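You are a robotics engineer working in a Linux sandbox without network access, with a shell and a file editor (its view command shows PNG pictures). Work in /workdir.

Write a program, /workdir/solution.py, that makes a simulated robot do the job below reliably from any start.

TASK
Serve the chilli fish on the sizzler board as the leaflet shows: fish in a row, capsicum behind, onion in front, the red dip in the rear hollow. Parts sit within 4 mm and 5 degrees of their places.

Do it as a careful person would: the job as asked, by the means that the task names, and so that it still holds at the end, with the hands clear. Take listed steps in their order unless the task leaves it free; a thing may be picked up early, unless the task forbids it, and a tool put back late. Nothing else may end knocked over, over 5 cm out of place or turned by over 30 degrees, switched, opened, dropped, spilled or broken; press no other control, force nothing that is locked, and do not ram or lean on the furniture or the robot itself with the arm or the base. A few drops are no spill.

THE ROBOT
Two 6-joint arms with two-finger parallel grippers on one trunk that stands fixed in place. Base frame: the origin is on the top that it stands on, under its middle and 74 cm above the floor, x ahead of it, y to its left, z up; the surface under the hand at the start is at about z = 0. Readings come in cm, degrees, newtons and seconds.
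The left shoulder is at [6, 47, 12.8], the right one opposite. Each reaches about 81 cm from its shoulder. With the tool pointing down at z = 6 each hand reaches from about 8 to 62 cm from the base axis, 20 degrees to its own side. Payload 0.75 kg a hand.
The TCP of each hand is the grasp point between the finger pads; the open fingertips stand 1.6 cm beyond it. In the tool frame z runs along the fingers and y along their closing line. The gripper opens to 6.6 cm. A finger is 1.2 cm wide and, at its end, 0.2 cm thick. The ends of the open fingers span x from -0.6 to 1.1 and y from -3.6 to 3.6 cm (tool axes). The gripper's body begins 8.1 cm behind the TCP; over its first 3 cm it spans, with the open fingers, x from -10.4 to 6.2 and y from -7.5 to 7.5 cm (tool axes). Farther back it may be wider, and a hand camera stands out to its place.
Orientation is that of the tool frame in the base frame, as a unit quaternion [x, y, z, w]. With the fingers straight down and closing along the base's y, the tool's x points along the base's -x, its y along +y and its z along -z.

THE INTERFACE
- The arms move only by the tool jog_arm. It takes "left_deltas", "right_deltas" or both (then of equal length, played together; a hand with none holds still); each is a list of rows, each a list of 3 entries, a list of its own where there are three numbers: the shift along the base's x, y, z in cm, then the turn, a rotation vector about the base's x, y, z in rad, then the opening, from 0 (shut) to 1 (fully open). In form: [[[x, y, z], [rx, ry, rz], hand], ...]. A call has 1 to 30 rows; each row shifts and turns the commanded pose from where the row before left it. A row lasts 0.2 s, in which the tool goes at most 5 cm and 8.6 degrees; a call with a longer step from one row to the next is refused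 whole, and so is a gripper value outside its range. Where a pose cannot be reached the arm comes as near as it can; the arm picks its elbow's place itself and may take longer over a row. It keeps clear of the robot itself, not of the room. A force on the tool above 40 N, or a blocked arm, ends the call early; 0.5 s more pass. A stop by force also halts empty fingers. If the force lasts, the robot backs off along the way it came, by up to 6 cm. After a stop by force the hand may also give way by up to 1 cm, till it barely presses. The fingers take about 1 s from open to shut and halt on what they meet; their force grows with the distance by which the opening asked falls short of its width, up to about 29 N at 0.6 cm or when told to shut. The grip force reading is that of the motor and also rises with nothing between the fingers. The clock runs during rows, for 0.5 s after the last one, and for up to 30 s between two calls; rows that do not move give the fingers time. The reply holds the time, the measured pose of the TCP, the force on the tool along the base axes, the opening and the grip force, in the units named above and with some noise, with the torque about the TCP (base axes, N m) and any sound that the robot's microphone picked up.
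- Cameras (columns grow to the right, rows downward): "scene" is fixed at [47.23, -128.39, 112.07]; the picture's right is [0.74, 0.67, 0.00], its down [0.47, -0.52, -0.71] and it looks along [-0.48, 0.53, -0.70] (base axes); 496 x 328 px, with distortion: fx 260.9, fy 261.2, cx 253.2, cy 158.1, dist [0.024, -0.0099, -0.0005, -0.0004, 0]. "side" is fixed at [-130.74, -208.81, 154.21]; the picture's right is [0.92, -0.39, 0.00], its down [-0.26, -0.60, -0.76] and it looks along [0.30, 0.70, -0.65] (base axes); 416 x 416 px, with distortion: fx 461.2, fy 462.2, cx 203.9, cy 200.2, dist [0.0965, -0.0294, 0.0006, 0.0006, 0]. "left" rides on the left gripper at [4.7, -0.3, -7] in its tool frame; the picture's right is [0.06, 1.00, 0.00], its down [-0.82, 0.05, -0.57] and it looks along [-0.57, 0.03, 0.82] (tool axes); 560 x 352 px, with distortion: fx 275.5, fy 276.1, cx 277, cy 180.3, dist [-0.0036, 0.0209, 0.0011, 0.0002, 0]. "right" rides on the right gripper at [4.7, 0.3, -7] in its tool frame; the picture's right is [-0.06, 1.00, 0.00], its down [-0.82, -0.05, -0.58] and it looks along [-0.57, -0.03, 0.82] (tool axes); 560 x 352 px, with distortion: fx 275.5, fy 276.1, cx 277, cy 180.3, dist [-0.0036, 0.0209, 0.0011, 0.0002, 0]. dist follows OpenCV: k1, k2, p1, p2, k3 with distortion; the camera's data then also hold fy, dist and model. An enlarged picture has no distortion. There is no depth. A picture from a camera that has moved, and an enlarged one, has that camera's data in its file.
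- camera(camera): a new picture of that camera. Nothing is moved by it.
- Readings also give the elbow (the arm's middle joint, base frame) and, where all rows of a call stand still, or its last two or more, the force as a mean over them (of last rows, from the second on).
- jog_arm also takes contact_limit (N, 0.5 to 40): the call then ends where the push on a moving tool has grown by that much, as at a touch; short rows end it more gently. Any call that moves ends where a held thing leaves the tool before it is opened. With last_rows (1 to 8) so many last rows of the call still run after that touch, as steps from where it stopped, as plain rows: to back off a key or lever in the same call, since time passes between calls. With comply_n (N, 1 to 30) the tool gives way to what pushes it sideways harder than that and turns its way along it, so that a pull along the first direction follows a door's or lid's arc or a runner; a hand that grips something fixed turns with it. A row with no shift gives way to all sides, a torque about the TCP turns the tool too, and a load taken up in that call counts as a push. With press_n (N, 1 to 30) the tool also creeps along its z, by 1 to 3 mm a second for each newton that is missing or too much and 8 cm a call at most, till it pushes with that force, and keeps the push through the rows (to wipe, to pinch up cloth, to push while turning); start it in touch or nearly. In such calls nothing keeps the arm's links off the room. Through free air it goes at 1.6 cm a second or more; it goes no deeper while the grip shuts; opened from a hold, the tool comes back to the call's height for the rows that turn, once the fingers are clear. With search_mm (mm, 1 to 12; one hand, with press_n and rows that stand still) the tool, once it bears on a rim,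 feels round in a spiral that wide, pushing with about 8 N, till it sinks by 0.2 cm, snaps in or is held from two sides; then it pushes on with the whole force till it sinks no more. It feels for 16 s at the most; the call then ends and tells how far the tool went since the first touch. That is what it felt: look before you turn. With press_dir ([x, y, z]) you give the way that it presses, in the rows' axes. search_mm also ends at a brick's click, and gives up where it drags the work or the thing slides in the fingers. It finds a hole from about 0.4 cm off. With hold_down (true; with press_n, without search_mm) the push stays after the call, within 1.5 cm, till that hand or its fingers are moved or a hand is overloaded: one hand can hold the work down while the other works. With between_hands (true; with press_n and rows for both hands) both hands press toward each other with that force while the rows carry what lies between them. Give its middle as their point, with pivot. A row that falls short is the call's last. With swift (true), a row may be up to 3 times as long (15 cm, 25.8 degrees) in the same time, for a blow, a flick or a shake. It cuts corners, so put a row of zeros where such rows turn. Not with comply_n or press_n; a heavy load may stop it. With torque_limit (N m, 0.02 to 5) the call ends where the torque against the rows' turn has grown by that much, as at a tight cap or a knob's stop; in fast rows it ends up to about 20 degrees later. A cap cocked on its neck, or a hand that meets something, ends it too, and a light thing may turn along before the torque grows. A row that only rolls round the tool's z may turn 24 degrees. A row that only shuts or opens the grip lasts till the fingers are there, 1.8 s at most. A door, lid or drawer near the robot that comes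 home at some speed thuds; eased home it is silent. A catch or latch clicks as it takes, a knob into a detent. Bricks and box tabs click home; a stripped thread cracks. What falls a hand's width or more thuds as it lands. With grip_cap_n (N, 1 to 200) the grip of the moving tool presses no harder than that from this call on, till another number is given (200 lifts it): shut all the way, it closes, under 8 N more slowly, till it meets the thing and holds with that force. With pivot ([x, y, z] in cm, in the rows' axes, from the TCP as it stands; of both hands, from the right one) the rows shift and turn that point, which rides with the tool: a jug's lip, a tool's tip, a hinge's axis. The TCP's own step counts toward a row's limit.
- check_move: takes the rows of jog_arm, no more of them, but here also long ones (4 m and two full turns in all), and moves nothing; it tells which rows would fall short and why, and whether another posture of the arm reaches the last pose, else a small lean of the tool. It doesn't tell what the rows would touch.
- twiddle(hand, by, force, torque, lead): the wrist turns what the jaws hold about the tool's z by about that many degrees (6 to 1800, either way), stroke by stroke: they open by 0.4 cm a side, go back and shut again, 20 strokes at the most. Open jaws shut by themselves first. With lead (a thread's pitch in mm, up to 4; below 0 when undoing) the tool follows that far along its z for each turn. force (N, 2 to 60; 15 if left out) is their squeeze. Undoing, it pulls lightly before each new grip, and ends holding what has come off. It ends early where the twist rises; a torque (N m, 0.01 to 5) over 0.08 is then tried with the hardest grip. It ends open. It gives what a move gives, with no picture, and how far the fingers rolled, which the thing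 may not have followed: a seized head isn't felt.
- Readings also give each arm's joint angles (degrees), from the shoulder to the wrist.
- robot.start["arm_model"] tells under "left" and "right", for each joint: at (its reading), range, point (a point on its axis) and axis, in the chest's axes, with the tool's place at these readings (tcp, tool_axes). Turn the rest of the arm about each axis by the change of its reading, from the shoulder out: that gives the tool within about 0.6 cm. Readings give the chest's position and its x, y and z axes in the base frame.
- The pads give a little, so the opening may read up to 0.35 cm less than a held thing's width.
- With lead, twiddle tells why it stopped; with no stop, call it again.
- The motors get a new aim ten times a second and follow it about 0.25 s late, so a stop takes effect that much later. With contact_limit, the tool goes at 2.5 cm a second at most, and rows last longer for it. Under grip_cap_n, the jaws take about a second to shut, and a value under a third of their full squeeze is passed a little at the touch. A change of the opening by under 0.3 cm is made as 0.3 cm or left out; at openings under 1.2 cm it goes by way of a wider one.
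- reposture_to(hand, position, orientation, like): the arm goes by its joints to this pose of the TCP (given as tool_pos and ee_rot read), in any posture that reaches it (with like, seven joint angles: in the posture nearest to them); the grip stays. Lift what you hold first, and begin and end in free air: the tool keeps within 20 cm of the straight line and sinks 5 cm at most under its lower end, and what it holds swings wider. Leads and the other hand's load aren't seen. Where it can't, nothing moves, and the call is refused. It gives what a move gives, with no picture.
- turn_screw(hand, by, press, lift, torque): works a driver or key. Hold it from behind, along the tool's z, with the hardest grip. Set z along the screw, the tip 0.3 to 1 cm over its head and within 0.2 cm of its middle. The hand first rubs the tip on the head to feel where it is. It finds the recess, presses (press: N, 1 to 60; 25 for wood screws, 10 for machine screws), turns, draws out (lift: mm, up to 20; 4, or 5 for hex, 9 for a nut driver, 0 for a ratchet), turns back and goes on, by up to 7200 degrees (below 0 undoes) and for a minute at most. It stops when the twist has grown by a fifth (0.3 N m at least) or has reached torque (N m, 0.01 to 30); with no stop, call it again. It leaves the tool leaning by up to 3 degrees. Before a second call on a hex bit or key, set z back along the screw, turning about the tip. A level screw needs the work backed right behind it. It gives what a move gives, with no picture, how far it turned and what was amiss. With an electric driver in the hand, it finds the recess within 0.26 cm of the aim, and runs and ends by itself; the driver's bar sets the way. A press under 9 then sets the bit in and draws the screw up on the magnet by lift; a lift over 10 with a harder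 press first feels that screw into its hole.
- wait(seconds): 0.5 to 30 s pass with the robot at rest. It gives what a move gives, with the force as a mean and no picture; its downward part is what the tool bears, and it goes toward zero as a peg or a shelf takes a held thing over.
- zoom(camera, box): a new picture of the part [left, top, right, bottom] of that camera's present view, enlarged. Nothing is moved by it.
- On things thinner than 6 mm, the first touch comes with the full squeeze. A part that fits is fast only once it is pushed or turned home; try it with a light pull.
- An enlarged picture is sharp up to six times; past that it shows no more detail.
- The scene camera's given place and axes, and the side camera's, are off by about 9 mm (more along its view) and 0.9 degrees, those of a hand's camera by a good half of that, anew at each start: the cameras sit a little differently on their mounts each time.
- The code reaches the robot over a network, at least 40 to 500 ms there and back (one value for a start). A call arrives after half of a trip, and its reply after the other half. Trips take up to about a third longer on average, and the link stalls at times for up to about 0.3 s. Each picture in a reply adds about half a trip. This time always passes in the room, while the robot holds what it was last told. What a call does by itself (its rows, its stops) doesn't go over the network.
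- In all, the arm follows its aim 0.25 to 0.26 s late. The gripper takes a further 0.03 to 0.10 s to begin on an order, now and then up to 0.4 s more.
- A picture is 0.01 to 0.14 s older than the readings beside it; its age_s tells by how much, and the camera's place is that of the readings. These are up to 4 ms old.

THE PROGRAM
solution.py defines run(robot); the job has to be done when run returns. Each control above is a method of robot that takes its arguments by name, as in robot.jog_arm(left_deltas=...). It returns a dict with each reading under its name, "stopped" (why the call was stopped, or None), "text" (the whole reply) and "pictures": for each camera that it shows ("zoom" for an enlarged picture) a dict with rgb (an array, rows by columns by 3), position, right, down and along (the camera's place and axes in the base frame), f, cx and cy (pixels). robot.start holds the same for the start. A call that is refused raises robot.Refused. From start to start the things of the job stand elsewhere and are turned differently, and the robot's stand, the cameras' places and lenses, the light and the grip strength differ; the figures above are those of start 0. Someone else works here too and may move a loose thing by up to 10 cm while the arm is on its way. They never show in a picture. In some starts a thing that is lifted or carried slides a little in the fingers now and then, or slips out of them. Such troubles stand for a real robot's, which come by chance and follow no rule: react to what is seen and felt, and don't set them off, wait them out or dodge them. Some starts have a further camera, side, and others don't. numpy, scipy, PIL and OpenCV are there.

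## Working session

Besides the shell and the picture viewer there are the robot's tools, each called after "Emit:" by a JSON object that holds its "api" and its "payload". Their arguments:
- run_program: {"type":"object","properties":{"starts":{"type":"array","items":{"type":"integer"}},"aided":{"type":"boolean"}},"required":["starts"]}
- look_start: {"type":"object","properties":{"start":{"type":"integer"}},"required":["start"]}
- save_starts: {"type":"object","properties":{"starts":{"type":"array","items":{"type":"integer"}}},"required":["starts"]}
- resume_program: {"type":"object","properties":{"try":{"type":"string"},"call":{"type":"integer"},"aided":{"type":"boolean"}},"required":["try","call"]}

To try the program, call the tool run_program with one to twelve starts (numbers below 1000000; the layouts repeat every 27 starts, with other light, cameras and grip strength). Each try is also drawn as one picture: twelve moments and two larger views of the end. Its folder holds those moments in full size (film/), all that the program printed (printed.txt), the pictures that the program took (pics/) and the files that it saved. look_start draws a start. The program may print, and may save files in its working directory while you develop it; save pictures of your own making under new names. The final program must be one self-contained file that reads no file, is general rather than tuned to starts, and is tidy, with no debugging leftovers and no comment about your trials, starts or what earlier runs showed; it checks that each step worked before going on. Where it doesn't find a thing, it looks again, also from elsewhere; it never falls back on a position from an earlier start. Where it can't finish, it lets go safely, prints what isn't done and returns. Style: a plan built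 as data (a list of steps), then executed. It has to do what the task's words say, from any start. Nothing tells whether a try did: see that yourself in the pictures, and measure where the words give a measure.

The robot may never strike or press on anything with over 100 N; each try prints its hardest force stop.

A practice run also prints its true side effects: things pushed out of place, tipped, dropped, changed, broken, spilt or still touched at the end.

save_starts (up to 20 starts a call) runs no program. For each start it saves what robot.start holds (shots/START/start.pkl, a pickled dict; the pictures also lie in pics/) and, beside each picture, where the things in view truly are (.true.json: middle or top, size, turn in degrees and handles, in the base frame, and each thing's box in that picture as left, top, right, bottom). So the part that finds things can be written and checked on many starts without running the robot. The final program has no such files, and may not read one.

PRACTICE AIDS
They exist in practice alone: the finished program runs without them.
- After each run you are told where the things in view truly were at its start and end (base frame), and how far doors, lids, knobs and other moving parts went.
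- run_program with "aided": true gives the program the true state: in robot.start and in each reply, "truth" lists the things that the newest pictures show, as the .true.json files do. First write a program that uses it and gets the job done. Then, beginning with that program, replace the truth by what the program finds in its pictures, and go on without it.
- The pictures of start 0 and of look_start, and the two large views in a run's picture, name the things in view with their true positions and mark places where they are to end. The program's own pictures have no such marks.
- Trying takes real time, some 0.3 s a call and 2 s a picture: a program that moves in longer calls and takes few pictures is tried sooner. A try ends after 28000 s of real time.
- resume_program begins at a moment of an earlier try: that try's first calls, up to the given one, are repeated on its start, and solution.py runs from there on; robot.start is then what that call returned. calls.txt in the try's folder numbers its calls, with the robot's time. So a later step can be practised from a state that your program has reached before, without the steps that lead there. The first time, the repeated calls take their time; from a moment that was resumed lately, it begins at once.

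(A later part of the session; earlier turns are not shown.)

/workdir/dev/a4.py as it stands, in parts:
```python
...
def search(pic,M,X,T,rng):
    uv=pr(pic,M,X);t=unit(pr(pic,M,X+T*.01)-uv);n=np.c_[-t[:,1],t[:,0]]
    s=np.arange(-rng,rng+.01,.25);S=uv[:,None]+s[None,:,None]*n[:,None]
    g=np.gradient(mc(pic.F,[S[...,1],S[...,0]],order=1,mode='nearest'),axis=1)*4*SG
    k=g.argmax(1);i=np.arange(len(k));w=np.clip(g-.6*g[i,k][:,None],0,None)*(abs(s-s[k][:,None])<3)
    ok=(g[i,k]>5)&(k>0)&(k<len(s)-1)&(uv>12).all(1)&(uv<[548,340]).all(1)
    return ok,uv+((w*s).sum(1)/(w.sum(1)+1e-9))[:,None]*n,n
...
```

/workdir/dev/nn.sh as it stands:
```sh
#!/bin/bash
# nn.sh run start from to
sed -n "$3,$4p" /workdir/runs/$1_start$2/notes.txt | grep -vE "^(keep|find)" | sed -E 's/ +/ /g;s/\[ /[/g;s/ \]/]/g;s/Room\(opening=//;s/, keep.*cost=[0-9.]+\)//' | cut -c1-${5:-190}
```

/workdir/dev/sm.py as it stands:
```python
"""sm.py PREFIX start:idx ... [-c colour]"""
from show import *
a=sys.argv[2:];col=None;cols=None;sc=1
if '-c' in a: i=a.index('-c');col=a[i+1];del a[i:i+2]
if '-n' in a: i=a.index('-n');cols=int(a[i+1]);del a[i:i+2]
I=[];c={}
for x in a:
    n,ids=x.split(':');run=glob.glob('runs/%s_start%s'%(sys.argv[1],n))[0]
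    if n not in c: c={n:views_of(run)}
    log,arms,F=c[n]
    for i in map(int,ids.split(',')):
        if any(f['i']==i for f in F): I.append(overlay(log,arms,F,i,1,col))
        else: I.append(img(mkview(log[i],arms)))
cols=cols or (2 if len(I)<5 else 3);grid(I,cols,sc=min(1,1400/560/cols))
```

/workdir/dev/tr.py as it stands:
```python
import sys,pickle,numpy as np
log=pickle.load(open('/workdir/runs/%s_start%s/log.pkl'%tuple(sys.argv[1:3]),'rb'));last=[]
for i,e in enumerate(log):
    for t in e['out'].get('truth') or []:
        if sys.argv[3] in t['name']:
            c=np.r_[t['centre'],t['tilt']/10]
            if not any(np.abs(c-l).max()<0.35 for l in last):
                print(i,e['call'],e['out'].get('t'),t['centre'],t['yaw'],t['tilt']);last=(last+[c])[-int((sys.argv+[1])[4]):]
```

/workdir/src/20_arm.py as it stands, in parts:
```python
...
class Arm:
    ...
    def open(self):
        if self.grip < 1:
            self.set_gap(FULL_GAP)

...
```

View /workdir/pics/m.png

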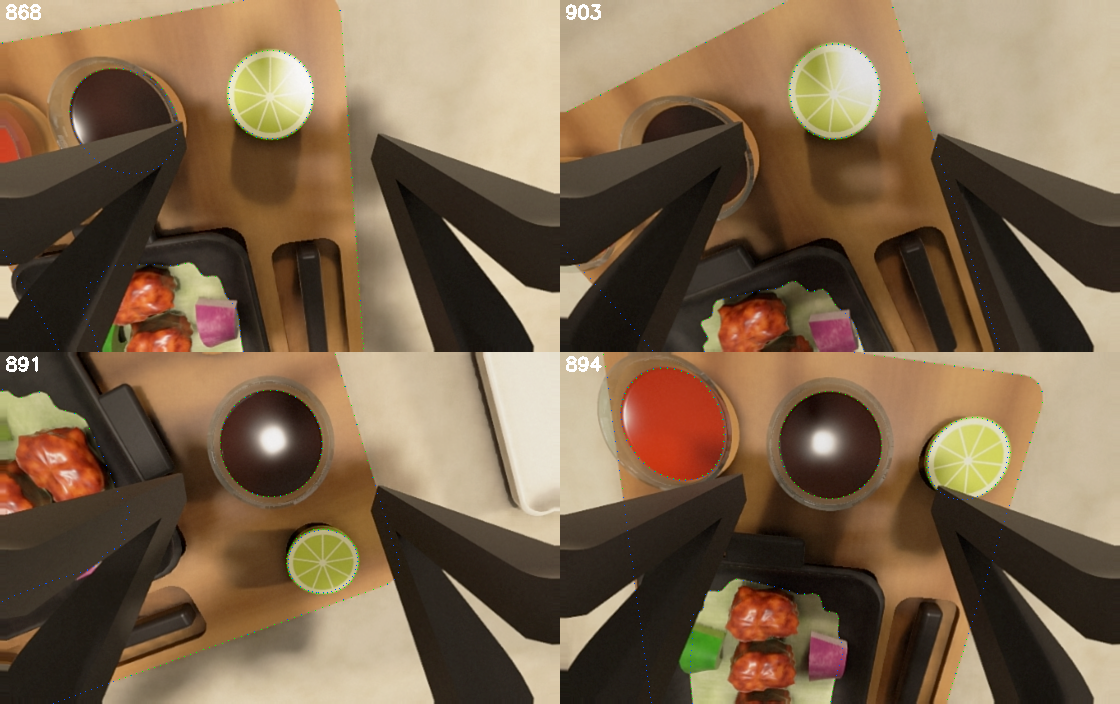

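```bash
cd /workdir && cat > dev/y2.py <<'EOF'
import glob,re,collections,numpy as np,sys
np.set_printoptions(precision=2,suppress=True,linewidth=200)
R=[]
for run in sorted(sum([glob.glob('/workdir/runs/%s_start*'%p) for p in sys.argv[1:]],[])):
    for l in open(run+'/notes.txt'):
        if l.startswith('FINAL'):
            v=re.findall(r'(\w\w)(?:\(([^)]*)\)|far|(?= ))',l[5:].split('t=')[0])
            R.append([[float(x) for x in re.split(r'[ |]',b)] if b else [np.nan]*5 for a,b in v]);names=[a for a,b in v]
R=np.array([r for r in R if len(r)==14]);R[np.hypot(R[...,0],R[...,1])>.8]=np.nan
for i,n in enumerate(names): print(n,'mean',np.nanmean(R[:,i],0),'sd',np.nanstd(R[:,i],0),'max',np.sort(np.nan_to_num(np.hypot(R[:,i,0],R[:,i,1])))[-4:],np.sort(np.nan_to_num(abs(R[:,i,3])))[-3:])
print(len(R))
# lime details
for run in sorted(sum([glob.glob('/workdir/runs/%s_start*'%p) for p in sys.argv[1:]],[])):
    L=[re.sub(r'\s+',' ',l).replace('[ ','[') for l in open(run+'/notes.txt')]
    I=[i for i,l in enumerate(L) if l.startswith('CHECK lime')]
    if I: print(run[-11:],L[I[-1]-1][13:].strip(),L[I[-1]][10:].strip())
EOF
python3 dev/y2.py 020 021 022 023
```

```text
di mean [ 0.02  0.07  0.   -0.03  0.  ] sd [0.11 0.1  0.   0.64 0.  ] max [0.22 0.28 0.28 0.32] [1. 1. 1.]
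fi mean [ 0.04 -0.04  0.   -0.42  0.19] sd [0.1  0.12 0.   0.92 0.4 ] max [0.22 0.22 0.28 0.3 ] [2. 2. 2.]
fi mean [-0.01 -0.01  0.   -0.19  0.19] sd [0.13 0.1  0.   0.99 0.4 ] max [0.22 0.22 0.22 0.32] [2. 2. 2.]
fi mean [ 0.   -0.01  0.   -0.56  0.19] sd [0.1  0.11 0.   0.8  0.4 ] max [0.22 0.22 0.22 0.32] [2. 2. 2.]
fi mean [-0.06 -0.04  0.06 -0.47  1.11] sd [0.13 0.14 0.28 1.21 5.4 ] max [0.32 0.32 0.32 0.51] [2. 2. 4.]
fi mean [-0.11 -0.01  0.01 -0.72  0.19] sd [0.09 0.14 0.03 0.96 0.4 ] max [0.3  0.32 0.32 0.32] [2. 2. 3.]
ca mean [-0.04 -0.08  0.01 -0.25  0.  ] sd [0.11 0.12 0.03 0.79 0.  ] max [0.28 0.3  0.3  0.36] [1. 2. 2.]
ca mean [-0.06 -0.06  0.02 -0.28  0.  ] sd [0.12 0.14 0.04 1.07 0.  ] max [0.32 0.32 0.32 0.36] [2. 2. 2.]
on mean [ 0.03  0.03  0.   -0.44  0.  ] sd [0.13 0.1  0.   0.93 0.  ] max [0.22 0.22 0.22 0.32] [2. 2. 3.]
on mean [-0.03  0.01  0.01 -0.33  0.  ] sd [0.12 0.13 0.03 0.53 0.  ] max [0.22 0.28 0.28 0.28] [1. 1. 1.]
so mean [-0.02  0.02  0.    0.    0.  ] sd [0.11 0.15 0.   0.   0.  ] max [0.28 0.3  0.32 0.32] [0. 0. 0.]
ch mean [0.06 0.06 0.   0.   0.  ] sd [0.1  0.14 0.   0.   0.  ] max [0.28 0.3  0.3  0.36] [0. 0. 0.]
sp mean [ 0.04  0.04  0.   -0.06  0.  ] sd [0.14 0.1  0.   0.62 0.  ] max [0.28 0.3  0.3  0.3 ] [1. 1. 2.]
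li mean [ 0.06 -0.08 -0.01  0.    0.33] sd [0.12 0.12 0.03 0.   0.94] max [0.3  0.32 0.36 0.45] [0. 0. 0.]
36
020_start33 0.99 49 0.01 [23.65 -15.48 1.52] 85.8 TRUE-est [-0.04 -0.06 -0.12] yaw -62.0 tilt 0 pic 1866 0 0.22 -180.0 t=3831 (0.0 -0.3 0.0|0|0)
020_start34 0.98 49 0.01 [28.56 -15.08 1.6 ] 88.0 TRUE-est [-0.06 -0.05 -0.2 ] yaw -87.0 tilt 0 pic 941 0 0.04 -180.0 t=1748 (0.1 -0.0 0.0|0|0)
020_start35 0.98 49 0.01 [22.74 -16.19 1.61] 88.1 TRUE-est [-0.05 -0. -0.21] yaw -133.0 tilt 0 pic 816 0 0.13 -180.0 t=1554 (-0.0 0.1 0.0|0|0)
020_start36 0.99 49 0.01 [29.52 -10.73 1.52] 140.2 TRUE-est [-0.04 -0.05 -0.12] yaw -104.0 tilt 0 pic 906 0 0.05 -135.0 t=1805 (0.0 0.0 0.0|0|0)
020_start38 0.98 49 0.01 [27.81 -5.21 1.58] -51.1 TRUE-est [-0.11 0.03 -0.18] yaw -100.0 tilt 0 pic 1067 0 0.14 45.0 t=2196 (0.1 -0.1 0.0|0|0)
020_start39 0.93 49 0.01 [29.58 -5.53 1.69] 151.7 TRUE-est [0.07 -0.16 -0.29] yaw -87.0 tilt 0 pic 1004 0 0.05 -120.0 t=1850 (0.2 0.0 0.0|0|0)
020_start43 0.98 49 0.01 [25.04 -9.9 1.53] 83.3 TRUE-est [-0.03 0.04 -0.13] yaw -77.0 tilt 0 pic 836 0 0.06 -180.0 t=1496 (-0.0 0.0 0.0|0|0)
020_start44 0.99 49 0.01 [31.03 -6.48 1.53] 141.8 TRUE-est [0.05 -0.01 -0.13] yaw -78.0 tilt 0 pic 975 0 0.19 -135.0 t=1763 (0.0 -0.1 0.0|0|0)
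020_start45 0.97 49 0.01 [28.04 -6.83 1.62] 137.5 TRUE-est [0.04 -0.1 -0.22] yaw -136.0 tilt 0 pic 1019 0 0.14 -135.0 t=1824 (0.2 -0.1 0.0|0|0)
020_start51 0.97 49 0.01 [26.22 -0.74 1.58] 27.3 TRUE-est [-0.18 -0.04 -0.18] yaw -80.0 tilt 0 pic 847 0 0.05 120.0 t=1641 (0.1 -0.1 0.0|0|0)
021_start30 0.97 49 0.01 [29.75 -5.77 1.61] 149.9 TRUE-est [-0.09 -0.13 -0.21] yaw -102.2 tilt 0 pic 1481 0 0.12 -122.8 t=2452 (0.1 -0.2 0.0|0|0)
021_start32 0.92 49 0.01 [30.54 -5.75 1.61] 153.5 TRUE-est [0.09 -0.05 -0.21] yaw -114.0 tilt 0 pic 957 0 0.15 -120.0 t=1834 (-0.0 -0.0 0.0|0|0)
021_start40 0.99 49 0.01 [24.74 -16.84 1.46] 96.0 TRUE-est [0.07 -0. -0.06] yaw -129.0 tilt 0 pic 783 0 0.25 -180.0 t=1245 (0.0 -0.2 0.0|0|0)
021_start41 0.94 49 0.01 [28.18 -5.64 1.64] -29.0 TRUE-est [0.02 -0.15 -0.24] yaw -98.0 tilt 3 pic 896 0 0.15 60.0 t=1699 (0.3 -0.0 -0.1|0|3)
021_start42 0.97 49 0.01 [28.28 0.29 1.54] 163.1 TRUE-est [-0.07 -0.01 -0.14] yaw -89.0 tilt 0 pic 855 0 0.18 -105.0 t=1482 (-0.2 -0.1 0.0|0|0)
021_start46 0.99 49 0.01 [28.35 -10.71 1.51] 137.4 TRUE-est [0.12 -0.04 -0.11] yaw -82.0 tilt 0 pic 850 0 0.17 -135.0 t=1570 (0.2 0.0 0.0|0|0)
021_start47 0.99 49 0.01 [22.03 -14.21 1.5 ] 89.1 TRUE-est [0.09 -0.06 -0.1 ] yaw -71.0 tilt 0 pic 802 0 0.15 -180.0 t=1286 (0.0 -0.1 0.0|0|0)
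021_start49 0.96 49 0.01 [27.61 -5.14 1.53] 148.7 TRUE-est [0.04 0.02 -0.13] yaw -76.0 tilt 0 pic 874 1 0.17 -120.0 t=1419 (0.1 -0.1 0.0|0|0)
021_start50 0.95 49 0.01 [27.02 -9.2 1.59] -11.1 TRUE-est [0.02 -0. -0.19] yaw -22.1 tilt 0 pic 1901 0 0.06 83.1 t=3242 (-0.0 -0.0 0.0|0|0)
021_start61 0.99 49 0.01 [28.18 -15.04 1.56] 104.8 TRUE-est [-0.14 0.05 -0.16] yaw -113.4 tilt 0 pic 1863 0 0.18 -162.6 t=3480 (-0.0 -0.3 0.0|0|0)
022_start57 0.93 49 0.01 [29.16 -5.63 1.67] 152.1 TRUE-est [-0.03 -0.12 -0.27] yaw -92.0 tilt 1 pic 1128 0 0.12 -120.0 t=2095 (0.1 -0.1 0.0|0|1)
022_start60 0.98 49 0.01 [23.78 -15.55 1.54] 85.6 TRUE-est [0.04 -0.03 -0.14] yaw -80.0 tilt 0 pic 900 0 0.13 -180.0 t=1503 (0.1 -0.0 0.0|0|0)
022_start67 0.98 49 0.01 [25.26 -16.29 1.54] -28.6 TRUE-est [-0.03 -0.1 -0.14] yaw -1.7 tilt 0 pic 1649 0 0.19 56.7 t=2877 (-0.1 -0.1 0.0|0|0)
022_start74 0.98 49 0.01 [22. -14.06 1.5 ] 89.1 TRUE-est [0.09 -0.06 -0.1 ] yaw -73.0 tilt 0 pic 863 0 0.20 -180.0 t=1430 (-0.1 -0.1 0.0|0|0)
023_start54 0.98 49 0.01 [29.2 1.09 1.51] 0.4 TRUE-est [0.05 -0.03 -0.11] yaw -85.0 tilt 0 pic 1041 0 0.19 90.0 t=1819 (-0.1 -0.1 0.0|0|0)
023_start55 0.97 49 0.01 [26.26 -10.45 1.55] 88.1 TRUE-est [0.04 -0.08 -0.15] yaw -91.0 tilt 0 pic 691 0 0.23 -180.0 t=1149 (-0.1 -0.0 0.0|0|0)
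023_start56 0.96 49 0.01 [27.98 -6.01 1.6 ] 146.6 TRUE-est [-0.25 -0.11 -0.2 ] yaw -90.0 tilt 4 pic 903 0 0.16 -120.0 t=1782 (0.2 -0.4 -0.1|0|4)
023_start58 0.98 49 0.01 [30.42 -11.91 1.52] 138.8 TRUE-est [0.09 -0.12 -0.12] yaw -89.0 tilt 0 pic 912 0 0.13 -135.0 t=1635 (0.3 0.1 0.0|0|0)
023_start62 0.99 49 0.01 [22.51 -16.09 1.56] -0.7 TRUE-est [0.04 -0.05 -0.16] yaw -13.3 tilt 0 pic 1187 0 0.20 91.3 t=1966 (-0.1 -0.0 0.0|0|0)
023_start63 0.98 49 0.01 [29.48 -10.92 1.6 ] 140.0 TRUE-est [0.11 -0.13 -0.2 ] yaw -140.0 tilt 0 pic 1435 0 0.12 -135.0 t=2643 (0.2 0.0 0.0|0|0)
023_start64 0.98 49 0.01 [28.33 -0.8 1.56] 154.4 TRUE-est [0.1 -0.16 -0.16] yaw -91.0 tilt 0 pic 1068 0 0.12 -120.0 t=2324 (0.2 0.0 0.0|0|0)
023_start68 0.96 49 0.01 [28.04 -5.49 1.57] 151.1 TRUE-est [-0.13 -0.12 -0.17] yaw -86.0 tilt 3 pic 944 0 0.16 -120.0 t=1661 (0.2 -0.3 -0.1|0|3)
023_start75 0.98 49 0.01 [32.12 -10.06 1.52] 136.5 TRUE-est [0.16 -0.09 -0.12] yaw -59.0 tilt 0 pic 935 0 0.23 -135.0 t=1656 (-0.0 -0.0 0.0|0|0)
023_start76 0.96 49 0.01 [27.53 -5.19 1.54] 147.9 TRUE-est [-0. -0.08 -0.14] yaw -67.0 tilt 0 pic 992 0 0.21 -120.0 t=1659 (-0.0 -0.2 0.0|0|0)
023_start79 0.99 49 0.01 [28.96 2.89 1.5 ] -44.1 TRUE-est [0.09 -0.08 -0.1 ] yaw -87.0 tilt 0 pic 904 0 0.16 45.0 t=1545 (-0.0 -0.0 0.0|0|0)
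023_start80 0.98 49 0.01 [29.62 -0.8 1.55] -28.9 TRUE-est [0.01 -0.08 -0.15] yaw -133.0 tilt 0 pic 959 0 0.10 60.0 t=1972 (0.1 -0.1 0.0|0|0)
```

```bash
cd /workdir && dev/nn.sh 023 64 176 310 200 | cut -c1-170; python3 dev/tr.py 023 64 "fish" 12 | head -30
```

```text
 align dish 0.93 25 0.08 [0.42 0.02 0.12 0.19 -0.45 -0.05]
 align board 0.91 57 0.09 [-0.11 -0.18 0.05 -0.14 0.3 0.28]
 home fish 0.73 55 0.03 [27.54 3.87 2.07] -147.5 TRUE-est [0.09 -0.02 -0.09] yaw 1.9 tilt 0 pic 243
 align dish 0.88 19 0.09 [0.07 0.07 0.05 0.09 -0.18 -0.07]
 align board 0.94 50 0.11 [-0.11 -0.12 0.01 -0.05 0.24 0.07]
 home fish 0.55 54 0.03 [27.52 3.87 2.08] -146.6 TRUE-est [0.12 -0.03 -0.1] yaw 0.9 tilt 0 pic 247
 align dish 0.56 12 0.13 [0.1 0. 0.03 0.04 -0.1 0.06]
 align board 0.98 45 0.19 [-0.09 -0.04 0.01 -0.03 0.07 0.03]
 home fish 0.45 54 0.03 [27.54 3.81 1.99] -145.3 TRUE-est [0.09 0.04 -0.01] yaw -0.3 tilt 0 pic 249
TROUBLE fish the fish is not where it was
SURVEY, missing []
 align dish 0.98 35 0.08 [0.14 -0.08 0.03 0.23 -0.13 -0.42]
 align board 0.94 48 0.30 [0.02 0. -0. 0.08 0. 0.41]
 measure fish 0.82 45 0.01 [27.63 3.61 2.03] -144.8 TRUE-est [-0.03 0.22 -0.06] yaw -0.8 tilt 0 pic 280
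 align dish 0.97 34 0.09 [0.01 0.09 0.04 0.09 -0.11 -0.21]
 align board 0.98 70 0.06 [0.07 -0.21 0.04 -0.12 0.17 0.38]
 measure fish 0.84 46 0.01 [27.55 3.87 2.02] -145.9 TRUE-est [0.04 -0.04 -0.05] yaw 0.4 tilt 0 pic 282
CHECK fish 0 17.08 -150.8 t=616 far
LEG left [0. 0.35 1.3] 4.55 tip 1.10 lean 10 cost 6.8 [27.56 3.86] -> [36.64 18.32 1.9] 4 tilt 0
 align dish 0.93 27 0.08 [0.03 0.24 0.06 0.12 -0.14 -0.26]
 align board 0.95 57 0.08 [0.1 -0.13 0.02 -0.05 0.08 0.14]
 home fish 0.79 46 0.01 [27.51 3.82 2.02] -146.1 TRUE-est [0.09 0.02 -0.04] yaw 0.5 tilt 0 pic 284
 align dish 0.73 16 0.11 [-0.04 0.11 0.01 0.1 0.05 -0.11]
 align board 0.89 42 0.15 [0.08 -0.15 0.03 -0.08 -0.01 0.1]
 home fish 0.66 47 0.02 [27.49 3.88 2.04] -147.8 TRUE-est [0.11 -0.04 -0.06] yaw 2.3 tilt 0 pic 288
 align dish 0.70 16 0.12 [-0.04 0.11 0. 0.08 0.04 -0.05]
 align board 0.91 32 0.16 [0.11 -0.11 0.03 -0.06 -0.07 0.02]
 home fish 0.43 47 0.02 [27.44 3.84 2.02] -147.8 TRUE-est [0.16 -0.01 -0.05] yaw 2.2 tilt 0 pic 291
TROUBLE fish the fish is not where it was
SURVEY, missing []
 align dish 0.98 35 0.08 [0.14 -0.05 0.03 0.21 -0.13 -0.35]
 align board 0.96 48 0.30 [0.02 0. -0. 0.08 0. 0.35]
 measure fish 0.81 46 0.01 [27.62 3.62 2.03] -144.8 TRUE-est [-0.02 0.22 -0.06] yaw -0.8 tilt 0 pic 322
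 align dish 0.96 34 0.09 [0.02 0.06 0.04 0.09 -0.07 -0.27]
 align board 0.98 69 0.06 [0.05 -0.21 0.05 -0.11 0.1 0.39]
 measure fish 0.85 41 0.01 [27.56 3.87 2.01] -145.7 TRUE-est [0.04 -0.03 -0.04] yaw 0.1 tilt 0 pic 324
CHECK fish 0 17.08 -150.5 t=703 far
LEG left [0. 0.35 1.3] 4.55 tip 1.10 lean -10 cost 7.3 [27.56 3.85] -> [36.64 18.33 1.9] 4 tilt 0
 align dish 0.93 26 0.10 [0.04 0.19 0.06 0.11 -0.26 -0.23]
 align board 0.99 59 0.10 [0.07 -0.1 0.01 -0.04 0.15 0.22]
 home fish 0.62 55 0.04 [27.48 3.83 2.04] -147.1 TRUE-est [0.12 0.01 -0.06] yaw 1.5 tilt 0 pic 326
 align dish 0.86 19 0.10 [-0.06 0.12 0.06 0.06 -0.21 -0.21]
 align board 0.99 50 0.13 [0.12 -0.1 0. -0.05 0.31 0.24]
 home fish 0.59 54 0.04 [27.51 3.87 2.04] -146.0 TRUE-est [0.08 -0.03 -0.07] yaw 0.4 tilt 0 pic 329
 align dish 0.73 16 0.13 [-0.07 0.04 0.02 0.04 0.01 -0.17]
 align board 0.93 48 0.14 [0.11 -0.07 0.02 -0.07 0.13 0.14]
 home fish 0.32 54 0.04 [27.48 3.83 1.97] -146.4 TRUE-est [0.12 0.01 0.] yaw 0.9 tilt 0 pic 331
TROUBLE fish the fish is not where it was
SURVEY, missing []
 align dish 0.98 34 0.08 [0.12 -0.07 0.03 0.23 -0.12 -0.38]
 align board 0.95 48 0.30 [0. 0. -0. 0.08 0.01 0.35]
 measure fish 0.80 44 0.01 [27.63 3.63 2.04] -144.5 TRUE-est [-0.02 0.21 -0.06] yaw -1.1 tilt 0 pic 362
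 align dish 0.97 34 0.09 [0.06 0.09 0.05 0.09 -0.09 -0.23]
 align board 0.97 72 0.06 [0.04 -0.21 0.04 -0.1 0.13 0.36]
 measure fish 0.81 42 0.02 [27.55 3.88 2.01] -146.1 TRUE-est [0.05 -0.04 -0.03] yaw 0.5 tilt 0 pic 364
CHECK fish 0 17.08 -150.8 t=788 far
LEG left [0. 0. 1.3] 4.55 tip 0.50 lean 10 cost 8.1 [27.56 3.86] -> [36.64 18.33 1.9] 4 tilt 0
 align dish 0.91 26 0.08 [0.06 0.21 0.05 0.12 -0.11 -0.23]
 align board 0.91 60 0.08 [0.06 -0.12 0.03 -0.08 0.03 0.11]
 home fish 0.78 48 0.02 [27.54 3.81 2.] -146.1 TRUE-est [0.07 0.03 -0.02] yaw 0.5 tilt 0 pic 366
 align dish 0.70 15 0.11 [-0.04 0.13 0.01 0.1 0.03 -0.06]
 align board 0.93 42 0.15 [0.06 -0.15 0.04 -0.08 0.02 0.13]
 home fish 0.62 53 0.02 [27.49 3.91 2.07] -147.1 TRUE-est [0.11 -0.07 -0.1] yaw 1.6 tilt 0 pic 369
 align dish 0.55 13 0.12 [-0.06 0.08 -0.01 0.08 0.06 -0.05]
 align board 0.97 28 0.17 [0.01 -0.04 0.01 0. -0.13 0.01]
 home fish 0.44 53 0.02 [27.5 3.89 2.04] -145.7 TRUE-est [0.1 -0.05 -0.06] yaw 0.2 tilt 0 pic 371
TROUBLE fish the fish is not where it was
SURVEY, missing []
 align dish 0.98 35 0.08 [0.13 -0.06 0.03 0.25 -0.13 -0.43]
 align board 0.96 48 0.30 [-0.01 -0. 0. 0.08 0.01 0.38]
 measure fish 0.85 44 0.01 [27.65 3.6 2.03] -144.7 TRUE-est [-0.03 0.23 -0.06] yaw -0.9 tilt 0 pic 402
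 align dish 0.97 34 0.09 [0.05 0.1 0.05 0.07 -0.08 -0.24]
 align board 0.94 78 0.05 [0.03 -0.24 0.04 -0.09 0.14 0.38]
 measure fish 0.88 44 0.01 [27.59 3.88 2.01] -145.4 TRUE-est [0.03 -0.05 -0.03] yaw -0.1 tilt 0 pic 404
CHECK fish 0 17.05 -150.3 t=872 far
LEG left [0. 0.35 1.3] 4.55 tip 0.61 lean -20 cost 8.8 [27.59 3.86] -> [36.64 18.32 1.9] 4 tilt 0
 align dish 0.93 26 0.11 [0.02 0.19 0.07 0.12 -0.4 -0.18]
 align board 0.96 61 0.12 [0.17 -0.09 0.02 -0.06 0.44 0.1]
 home fish 0.57 56 0.06 [27.42 3.78 2.] -147.1 TRUE-est [0.2 0.05 -0.02] yaw 1.6 tilt 0 pic 406
 align dish 0.71 16 0.13 [-0.01 0.16 0.05 0.08 -0.18 -0.2]
 align board 0.94 51 0.16 [0.11 -0.08 0.02 -0.06 0.14 0.37]
 home fish 0.42 54 0.04 [27.53 3.82 1.96] -145.2 TRUE-est [0.09 0.01 0.02] yaw -0.3 tilt 0 pic 409
TROUBLE fish the fish is not where it was
SURVEY, missing []
 align dish 0.98 35 0.08 [0.13 -0.07 0.03 0.22 -0.13 -0.38]
0 start 0.0 [26.5, -12.7, 1.6] -11.0 0
0 start 0.0 [26.6, -19.1, 1.6] 14.0 0
0 start 0.0 [26.2, -25.7, 1.6] -21.0 0
0 start 0.0 [33.8, -13.0, 1.6] 9.0 0
0 start 0.0 [33.8, -21.7, 1.6] -97.0 0
154 jog_arm 329.5 [26.5, -12.8, 3.5] -13.0 4
156 jog_arm 334.9 [36.4, 26.8, 3.8] 4.0 5
158 jog_arm 337.7 [36.4, 26.5, 4.3] 4.0 5
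166 jog_arm 351.5 [36.4, 26.5, 3.2] 3.0 5
167 jog_arm 353.3 [36.3, 26.5, 3.1] 3.0 0
189 jog_arm 409.5 [33.7, -13.0, 3.1] 9.0 0
191 jog_arm 411.6 [33.7, -13.0, 3.5] 9.0 0
192 jog_arm 415.7 [36.7, 22.4, 5.0] 3.0 1
196 jog_arm 421.2 [36.8, 22.4, 4.5] 4.0 1
197 jog_arm 423.3 [26.6, -19.1, 1.6] 14.0 0
197 jog_arm 423.3 [26.2, -25.7, 1.6] -21.0 0
197 jog_arm 423.3 [36.7, 22.6, 4.1] 4.0 0
197 jog_arm 423.3 [33.8, -21.7, 1.6] -97.0 0
201 jog_arm 430.4 [36.5, 22.5, 3.3] 4.0 0
221 jog_arm 481.2 [26.6, -19.2, 3.2] 14.0 0
223 jog_arm 488.6 [27.5, 3.7, 4.1] -146.0 1
230 jog_arm 499.0 [27.7, 4.0, 3.7] -146.0 1
231 jog_arm 500.8 [36.3, 26.5, 3.1] 3.0 0
231 jog_arm 500.8 [27.8, 4.0, 3.2] -146.0 0
454 jog_arm 979.8 [27.8, 4.1, 4.8] -146.0 0
456 jog_arm 987.0 [36.8, 18.5, 5.5] 3.0 0
460 jog_arm 992.7 [36.9, 18.5, 4.1] 5.0 0
463 jog_arm 997.5 [36.9, 18.3, 3.5] 4.0 0
463 jog_arm 997.5 [26.2, -25.7, 1.6] -21.0 0
465 jog_arm 1001.7 [36.8, 18.4, 3.1] 4.0 0
```

```bash
cd /workdir && cat > dev/y3.py <<'EOF'
import glob,re,collections,numpy as np,sys
np.set_printoptions(precision=2,suppress=True,linewidth=200)
D=collections.defaultdict(list)
for run in sorted(sum([glob.glob('/workdir/runs/%s_start*'%p) for p in sys.argv[1:]],[])):
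    for l in open(run+'/notes.txt'):
        m=re.search(r'measure (\D+) (\S+) \S+ \S+ \[(.*)\] \S+ TRUE-est \[(.*)\] yaw (\S+) tilt (\d+)',l)
        if m and float(m[2])>.7 and float(m[3].split()[2])>1.1 and int(m[6])<2: D[m[1]].append([*map(float,m[4].split()),float(m[5])])
for k,v in D.items():
    v=np.array(v);v=v[np.hypot(v[:,0],v[:,1])<.6];print(k,len(v),'mean',v.mean(0),'sd',v.std(0))
EOF
python3 dev/y3.py 020 021 022 023; cat dev/show.py | head -40
```

```text
dish 173 mean [ 0.01  0.    0.06 -0.03] sd [0.07 0.05 0.05 0.42]
fish 791 mean [ 0.03 -0.01  0.01 -0.39] sd [0.07 0.08 0.05 0.56]
capsicum 329 mean [-0.03  0.02  0.04 -0.55] sd [0.07 0.08 0.03 0.47]
onion 358 mean [ 0.07  0.01  0.06 -0.53] sd [0.08 0.09 0.04 0.49]
chilli dip 119 mean [  0.03   0.01   0.06 -87.87] sd [ 0.08  0.08  0.06 54.65]
spoon 137 mean [ 0.02  0.04 -0.04  0.03] sd [0.06 0.08 0.05 0.44]
lime 79 mean [  0.01  -0.05  -0.15 -87.58] sd [ 0.08  0.06  0.05 30.7 ]
soy dip 165 mean [  0.    -0.     0.04 -85.47] sd [ 0.11  0.07  0.05 61.59]
from lib import *
def views_of(run):
    log=load(run);arms=mkarms(log);F=pickle.load(open(run+'/fits.pkl','rb'));return log,arms,F
def view_at(log,arms,f):
    e=log[f['i']];a=arms[e['kw']['camera']];a.mount=f['mount'];v=mkview(e,arms);v.frame=f['frame'];v.tool=f['tool']
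    for h in f['others']: pass
    return v
def shape_of(f):
    sh=KINDS[f['kind']].shape
    if f.get('trace'): t=Trace.__new__(Trace);t.points,t.normals=f['trace'];t.colour=sh.colour;return t
    return sh
def overlay(log,arms,F,i,k=1,col=None):
    fs=[f for f in F if f['i']==i];v=view_at(log,arms,fs[0])
    im=img(v) if col is None else cv2.cvtColor(np.uint8(np.clip(v.colour(col),0,1)*255),cv2.COLOR_GRAY2BGR)
    im=cv2.resize(im,None,fx=k,fy=k,interpolation=cv2.INTER_CUBIC)
    for f in fs:
        v.frame=f['frame'];sh=shape_of(f);fr=f['found'][0];P,N=sh.outline(v,fr)
        mask=np.zeros(v.hidden.shape,np.uint8)
        for h in f['others']: cv2.fillConvexPoly(mask,np.int32(np.clip(h,-20000,20000)),1)
        m=match_outline(sh,v,fr,4,np.maximum(v.hidden,cv2.dilate(mask,np.ones((5,5),np.uint8))))
        dots(im,v.project(place(fr,P)),(255,80,0),k);dots(im,m.pixels,(0,255,0),k)
    cv2.putText(im,str(i),(5,18),0,.6,(255,255,255),2);return im
if __name__=='__main__':
    run=sorted(glob.glob('runs/*'+sys.argv[1]))[-1];log,arms,F=views_of(run)
    I=[int(x) for x in sys.argv[2:]];grid([overlay(log,arms,F,i) for i in I],2 if len(I)>1 else 1)
```

```bash
cd /workdir && python3 dev/sm.py 023 64:247,249,331,409 && cp pics/m.png pics/m1.png && python3 dev/sm.py 023 64:247,249,331,409 -c fish && cat src/30_view.py | sed -n 1,125p
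```

```text
Traceback (most recent call last):
  File "/workdir/dev/sm.py", line 12, in <module>
    if any(f['i']==i for f in F): I.append(overlay(log,arms,F,i,1,col))
                                           ~~~~~~~^^^^^^^^^^^^^^^^^^^^
  File "/workdir/dev/show.py", line 14, in overlay
    im=img(v) if col is None else cv2.cvtColor(np.uint8(np.clip(v.colour(col),0,1)*255),cv2.COLOR_GRAY2BGR)
                                                                ~~~~~~~~^^^^^
  File "/workdir/src/30_view.py", line 86, in colour
    self.maps = {name: np.float32(COLOURS[name](Tones(self)))}
                                  ~~~~~~~^^^^^^
KeyError: 'fish'
```

View /workdir/pics/m1.png

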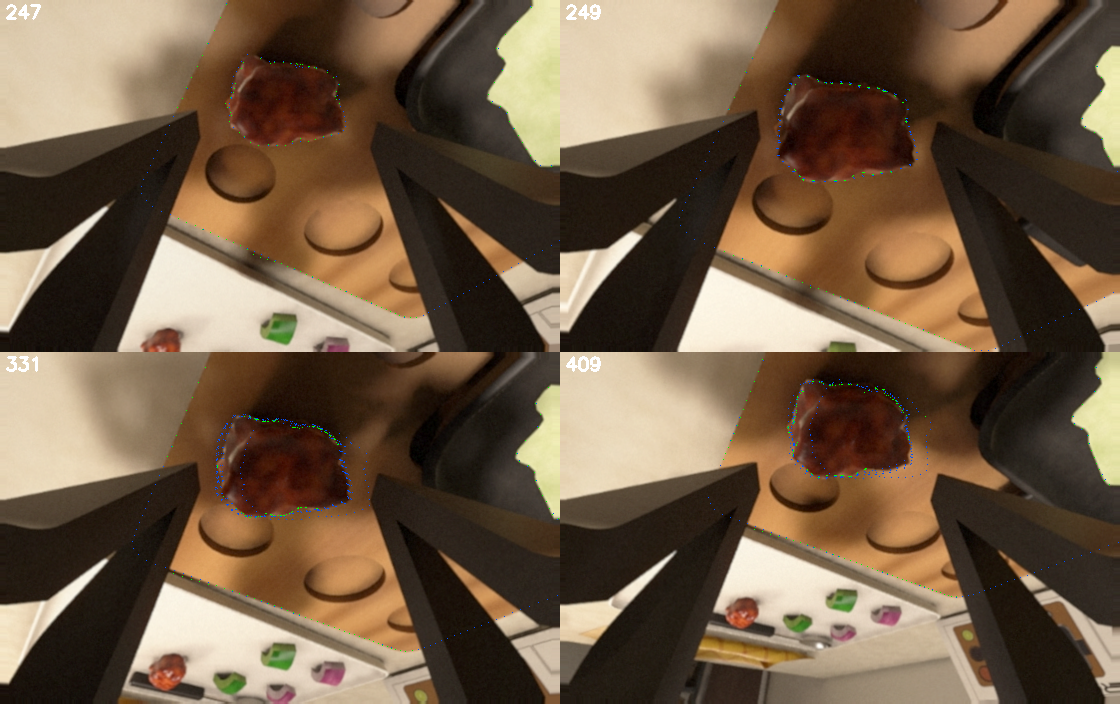

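View /workdir/pics/m.png

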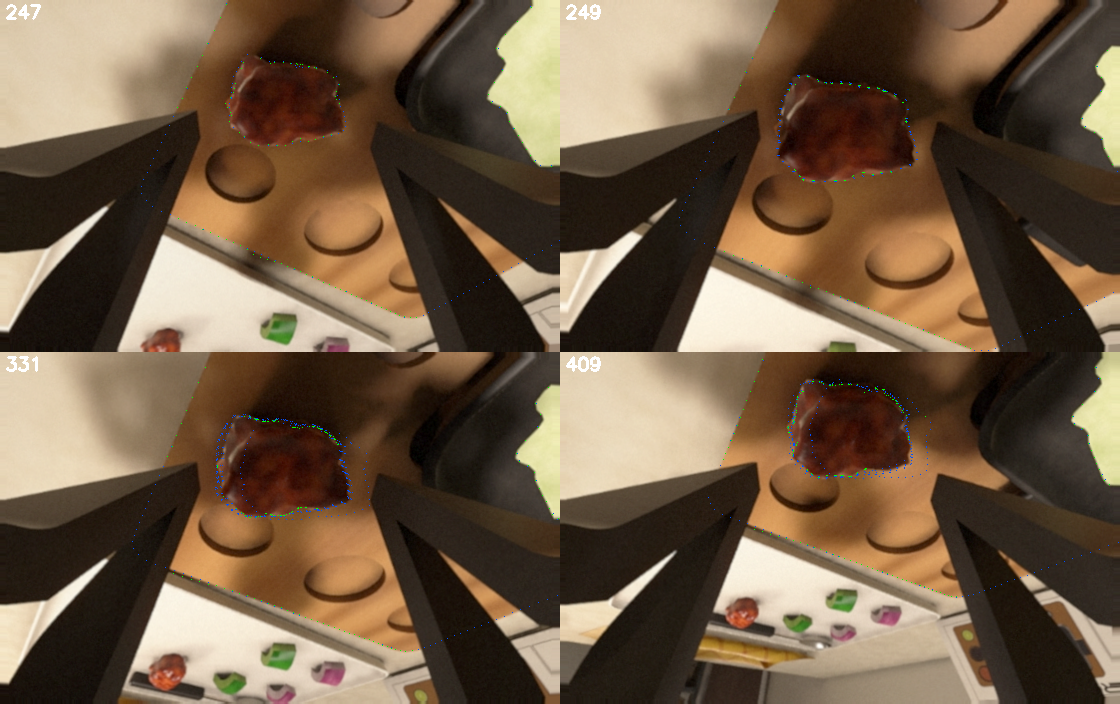

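```bash
cd /workdir && sed -n 1,175p src/30_view.py; grep -n "def fish_skin" -A14 src/40_shapes.py; grep -n "def colour_at" -B8 -A4 src/40_shapes.py
```

```text
# ------------------------------------------------------------------ pictures

# One shut finger in the tool frame: up its outer edge, the tip's corners, up its inner edge.
FINGER = np.array([[1.595, 1.715, -2.027], [0.916, 0.1, 1.473], [0.916, 0, 1.473],
                   [-0.073, 0, 1.473], [-2.318, 0.626, -4.527]])
KNUCKLE = np.array([[2.3, 0.15, -3.85], [2.3, 9.0, -3.85], [0.5, 9.0, -5.5], [0.5, 0.15, -5.5]])


def finger_points(points, gap, side):
    return (points + [0, gap / 2, 0]) * [1, side, 1]


def ramp(values, low, high):
    return np.clip((values - low) / (high - low), 0, 1)


def sample(image, pixels, outside=None):
    options = {"mode": "nearest"} if outside is None else {"cval": outside}
    return ndimage.map_coordinates(image, [pixels[..., 1], pixels[..., 0]], np.float32, order=1, **options)


class View:
    """A hand camera's picture without distortion, with the camera's place and colour maps."""

    def __init__(self, picture, arm):
        self.arm, self.gap = arm, arm.gap
        self.focal, self.centre = picture["f"], np.array([picture["cx"], picture["cy"]])
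        lens = np.array([[self.focal, 0, self.centre[0]], [0, picture.get("fy", self.focal), self.centre[1]], [0, 0, 1]])
        ideal = lens.copy()
        ideal[1, 1] = self.focal
        self.size = picture["rgb"].shape[1::-1]
        maps = cv2.initUndistortRectifyMap(lens, np.array(picture.get("dist", [0] * 5), float), None, ideal,
                                           self.size, cv2.CV_32FC1)
        rgb = cv2.remap(np.ascontiguousarray(picture["rgb"]), *maps, cv2.INTER_LINEAR, borderMode=cv2.BORDER_REPLICATE)
        self.pixels = rgb
        self.reading = arm.solve(camera_pose(picture) @ inverse(arm.given_mount), arm.reading)[0]
        self.maps = {}
        self.update()

    def update(self):
        """Takes up the arm's present calibration and drift."""
        self.tool = self.arm.drift @ self.arm.forward(self.reading + self.arm.bias)[0]
        self.frame = self.tool @ self.arm.mount
        mask = np.zeros(self.size[::-1], np.uint8)
        for side in (1, -1):
            edge = self.project(place(self.tool, finger_points(FINGER, self.gap, side)))
            outline = [edge[1] + 9 * (edge[0] - edge[1]), *edge[1:4], edge[3] + 9 * (edge[4] - edge[3])]
            cv2.fillPoly(mask, [np.int32(outline)], 1)
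            cv2.fillPoly(mask, [np.int32(self.project(place(self.tool, finger_points(KNUCKLE, self.gap, side))))], 1)
        self.hidden = cv2.dilate(mask, np.ones((7, 7), np.uint8))

    @property
    def eye(self):
        return self.frame[:3, 3]

    def local(self, points):
        return (points - self.eye) @ self.frame[:3, :3]

    def project(self, points):
        local = self.local(points)
        return local[..., :2] / np.maximum(local[..., 2:], 0.5) * self.focal + self.centre

    def ground(self, pixels, z):
        """Where the rays through pixels meet the level z."""
        flat_rays = (np.asarray(pixels, float) - self.centre) / self.focal
        rays = flat_rays @ self.frame[:3, :2].T + self.frame[:3, 2]
        return self.eye + rays * ((z - self.eye[2]) / np.minimum(rays[..., 2:], -0.02))

    def sees(self, points):
        return sample(self.hidden, self.project(points), 1) < 0.5

    def slope(self, points, normals):
        """How fast the pixels of points move along their normals as the points move."""
        local = self.local(points)
        depth = np.maximum(local[:, 2:], 0.5)
        rates = np.c_[normals, -(normals * local[:, :2]).sum(1, keepdims=True) / depth] * self.focal / depth
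        return rates @ self.frame[:3, :3].T

    def normals(self, points, tangents):
        """Unit vectors in the picture across an edge: outward, for an outline that runs anticlockwise."""
        along = unit(self.project(points + 0.01 * tangents) - self.project(points))
        return np.c_[-along[:, 1], along[:, 0]]

    def colour(self, name):
        if name not in self.maps:
            self.maps = {name: np.float32(COLOURS[name](Tones(self)))}
        return self.maps[name]


class Tones:
    """The ratios of a view's colours, which do not change with brightness."""

    def __init__(self, view):
        self.rgb, self.hidden = cv2.GaussianBlur(np.float32(view.pixels), (0, 0), 0.8), view.hidden
        red, green, blue = cv2.split(np.log(self.rgb + 8))
        self.warm = red - blue                                  # follows the colour of the light
        self.pink = red - green + 0.6 * (blue - green)          # hardly depends on it
        self.yellow = green - blue
        self.light = green


def wood_map(tones):
    """Warmer than the table top, which is what the palest part of a picture shows."""
    lit = (tones.hidden < 0.5) & (tones.light > np.log(50)) & (tones.light < np.log(245)) & (np.abs(tones.pink) < 0.2)
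    pale = np.clip(np.percentile(tones.warm[lit], 12), 0.1, 0.5) if lit.sum() > 500 else 0.3
    return 1.5 * ramp(tones.warm, pale, pale + 0.8) * ramp(tones.pink, -0.3, -0.15)


def disc(size):
    return cv2.getStructuringElement(cv2.MORPH_ELLIPSE, (size, size))


def closed(field, size=9):
    """Fills the streaks that highlights cut into a colour."""
    return cv2.morphologyEx(field, cv2.MORPH_CLOSE, disc(size))


def hue_map(tones, weights, low):
    """A weighted sum of red, green and blue, as a share of the most that is near."""
    field = tones.rgb @ np.float32(weights)
    most = cv2.blur(cv2.dilate(field, np.ones((31, 31), np.uint8)), (31, 31))
    return closed(ramp(field / np.maximum(most, 15), low, 0.85))


def deep_map(field):
    """Much lower than what lies round it."""
    return ramp(closed(field, 61) - field, 0.4, 0.8)


def steel_map(tones):
    """Darker than the table top, and less warm than wood."""
    return -1.2 * ramp(tones.warm, 0.45, 1.05) - np.log(tones.rgb[..., 0] + 8)


def grey_map(tones):
    """Less red than wood, whether it shines or not; a thin, bright rim counts most."""
    rim = cv2.morphologyEx(np.log(tones.rgb[..., 2] + 8), cv2.MORPH_TOPHAT, disc(7))
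    grey = -3 * np.clip(tones.pink, -0.05, 0.3) - 1.2 * ramp(tones.warm, 0.3, 1.05)
    return grey + 0.8 * rim - 0.25 * np.log(tones.rgb[..., 0] + 8)


def tray_map(tones):
    """Less warm than what lies round it."""
    warm = np.clip(tones.warm, -0.1, 0.6)
    return ramp(cv2.GaussianBlur(warm, (0, 0), 12) - cv2.GaussianBlur(warm, (0, 0), 1.5), -0.025, 0.025)


def onion_map(tones):
    """More purple than the picture at large, as both the skin and the pale flesh are."""
    lit = ramp(tones.rgb[..., 0], 45, 65) * (tones.hidden < 0.5)
    purple = cv2.GaussianBlur(0.6 * tones.pink - 0.44 * tones.yellow, (0, 0), 1.0)
    ground = np.clip(np.percentile(purple[lit > 0.5], 75), -0.08, 0.05) if (lit > 0.5).sum() > 500 else 0.0
    flesh = ramp(purple - ground, 0.02, 0.12) * lit * ramp(-tones.yellow, -0.3, -0.2)
    return closed(np.maximum(flesh, ramp(tones.pink, 0.35, 0.5) * ramp(-tones.yellow, -0.05, 0.05)), 5)


def band(values, low, high, soft=0.05):
    return ramp(values, low - soft, low + soft) * ramp(-values, -high - soft, -high + soft)


COLOURS = {
    # Maps that fall off sharply at a thing's edge.
    "wood": wood_map,
    "pale": lambda tones: ramp(-cv2.GaussianBlur(tones.warm, (0, 0), 1), -0.65, 0) * 5,
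    "dark": lambda tones: ramp(-tones.rgb.max(2), -140, 0) * 1.5,
    "red": lambda tones: hue_map(tones, (1, -1.6, 0.6), -0.1),
    "purple": lambda tones: hue_map(tones, (0.6, -1.4, 0.8), 0.1),
    "green": lambda tones: hue_map(tones, (-1, 1, 0), 0.1),
    "bright red": lambda tones: ramp(tones.pink, 0.5, 0.95),
    "flesh": lambda tones: closed(tones.yellow, 7) * 2,
    "pith": lambda tones: np.log(tones.rgb[..., 2] + 8) * 1.5,
    "leaf": lambda tones: ramp(tones.rgb[..., 1], 0, 200) * 1.5 * ramp(-tones.pink, -0.15, 0.0),
    "steel": steel_map,
    "grey": grey_map,
    "light": lambda tones: tones.light,
148:def fish_skin():
149-    latitudes = np.radians([-90, -54, -42, -28, -12, 4, 19, 33, 48, 66, 90])
150-    radii = np.r_[np.outer([1.0, 1.22], np.ones(40)), FISH_RADII, np.full((1, 40), 0.95)]
151-    radii = np.pad(radii, ((0, 0), (0, 1)), "wrap")
152-    sphere = np.array([at_height(circle(np.cos(angle), 40), np.sin(angle)) for angle in latitudes])
153-    return Skin(sphere * radii[..., None] * [2.3, 1.55, 1.22] + [0.01, 0.04, 1.22], "red", -1.0)
154-
155-
156-CHUNK_CORNERS = np.array([[-1.23, -0.93], [1.21, -1.23], [-1.905, 0.99], [1.905, 1.23]])
157-
158-
159-def chunk_arch(length=1.0, top=1.705, fall=0.885):
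160-    """The skin of a vegetable chunk arches over its four corners."""
161-    narrow, wide = (np.linspace(*ends, 13) for ends in (CHUNK_CORNERS[:2], CHUNK_CORNERS[2:]))
162-    arch = top - fall * np.linspace(-1, 1, 13) ** 2
37-class Shape:
38-    """The look of a thing, in a frame whose origin lies under the thing's middle.
39-
40-    outline() tells what a view should show of its edge: points of the shape, and their outward normals in
41-    the picture. Its fringe is by how many pixels its colour reaches beyond that edge.
42-    """
43-    colour, fringe = None, 0.0
44-
45:    def colour_at(self, frame):
46-        return self.colour
47-
48-
49-class Patch(Shape):
--
189-        square = resample(np.array([[-20, -4], [20, -4], [20, 4], [-20, 4]]), 2)[0] / [20, 4]
190-        square = np.vstack([square, square[:1]])
191-        profile = (0.08, 0), (0, 0.2), (0, 1.22), (0.15, 1.42), (0.665, 1.42)
192-        self.handle = Skin([at_height(square * [4.335 - inset, 0.665 - inset] + [5.035, 0], z) for inset, z in profile],
193-                           self.colour, self.fringe)
194-        self.top = Patch(rounded_box(8.65, 1.23, 0.2) + [4.96, 0], 1.25, self.colour, 0.4)
195-        self.bowl = Patch(circle(1.0)[3:-3] * [2.8, 2.0] + [-6.63, 0], 1.2, self.colour, 0.4)
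196-
197:    def colour_at(self, frame):
198-        return "grey" if frame[2, 3] > 0.9 else "steel"
199-
200-    def outline(self, view, frame):
201-        parts = (self.top, self.bowl) if self.colour_at(frame) == "grey" else (self.handle,)
```

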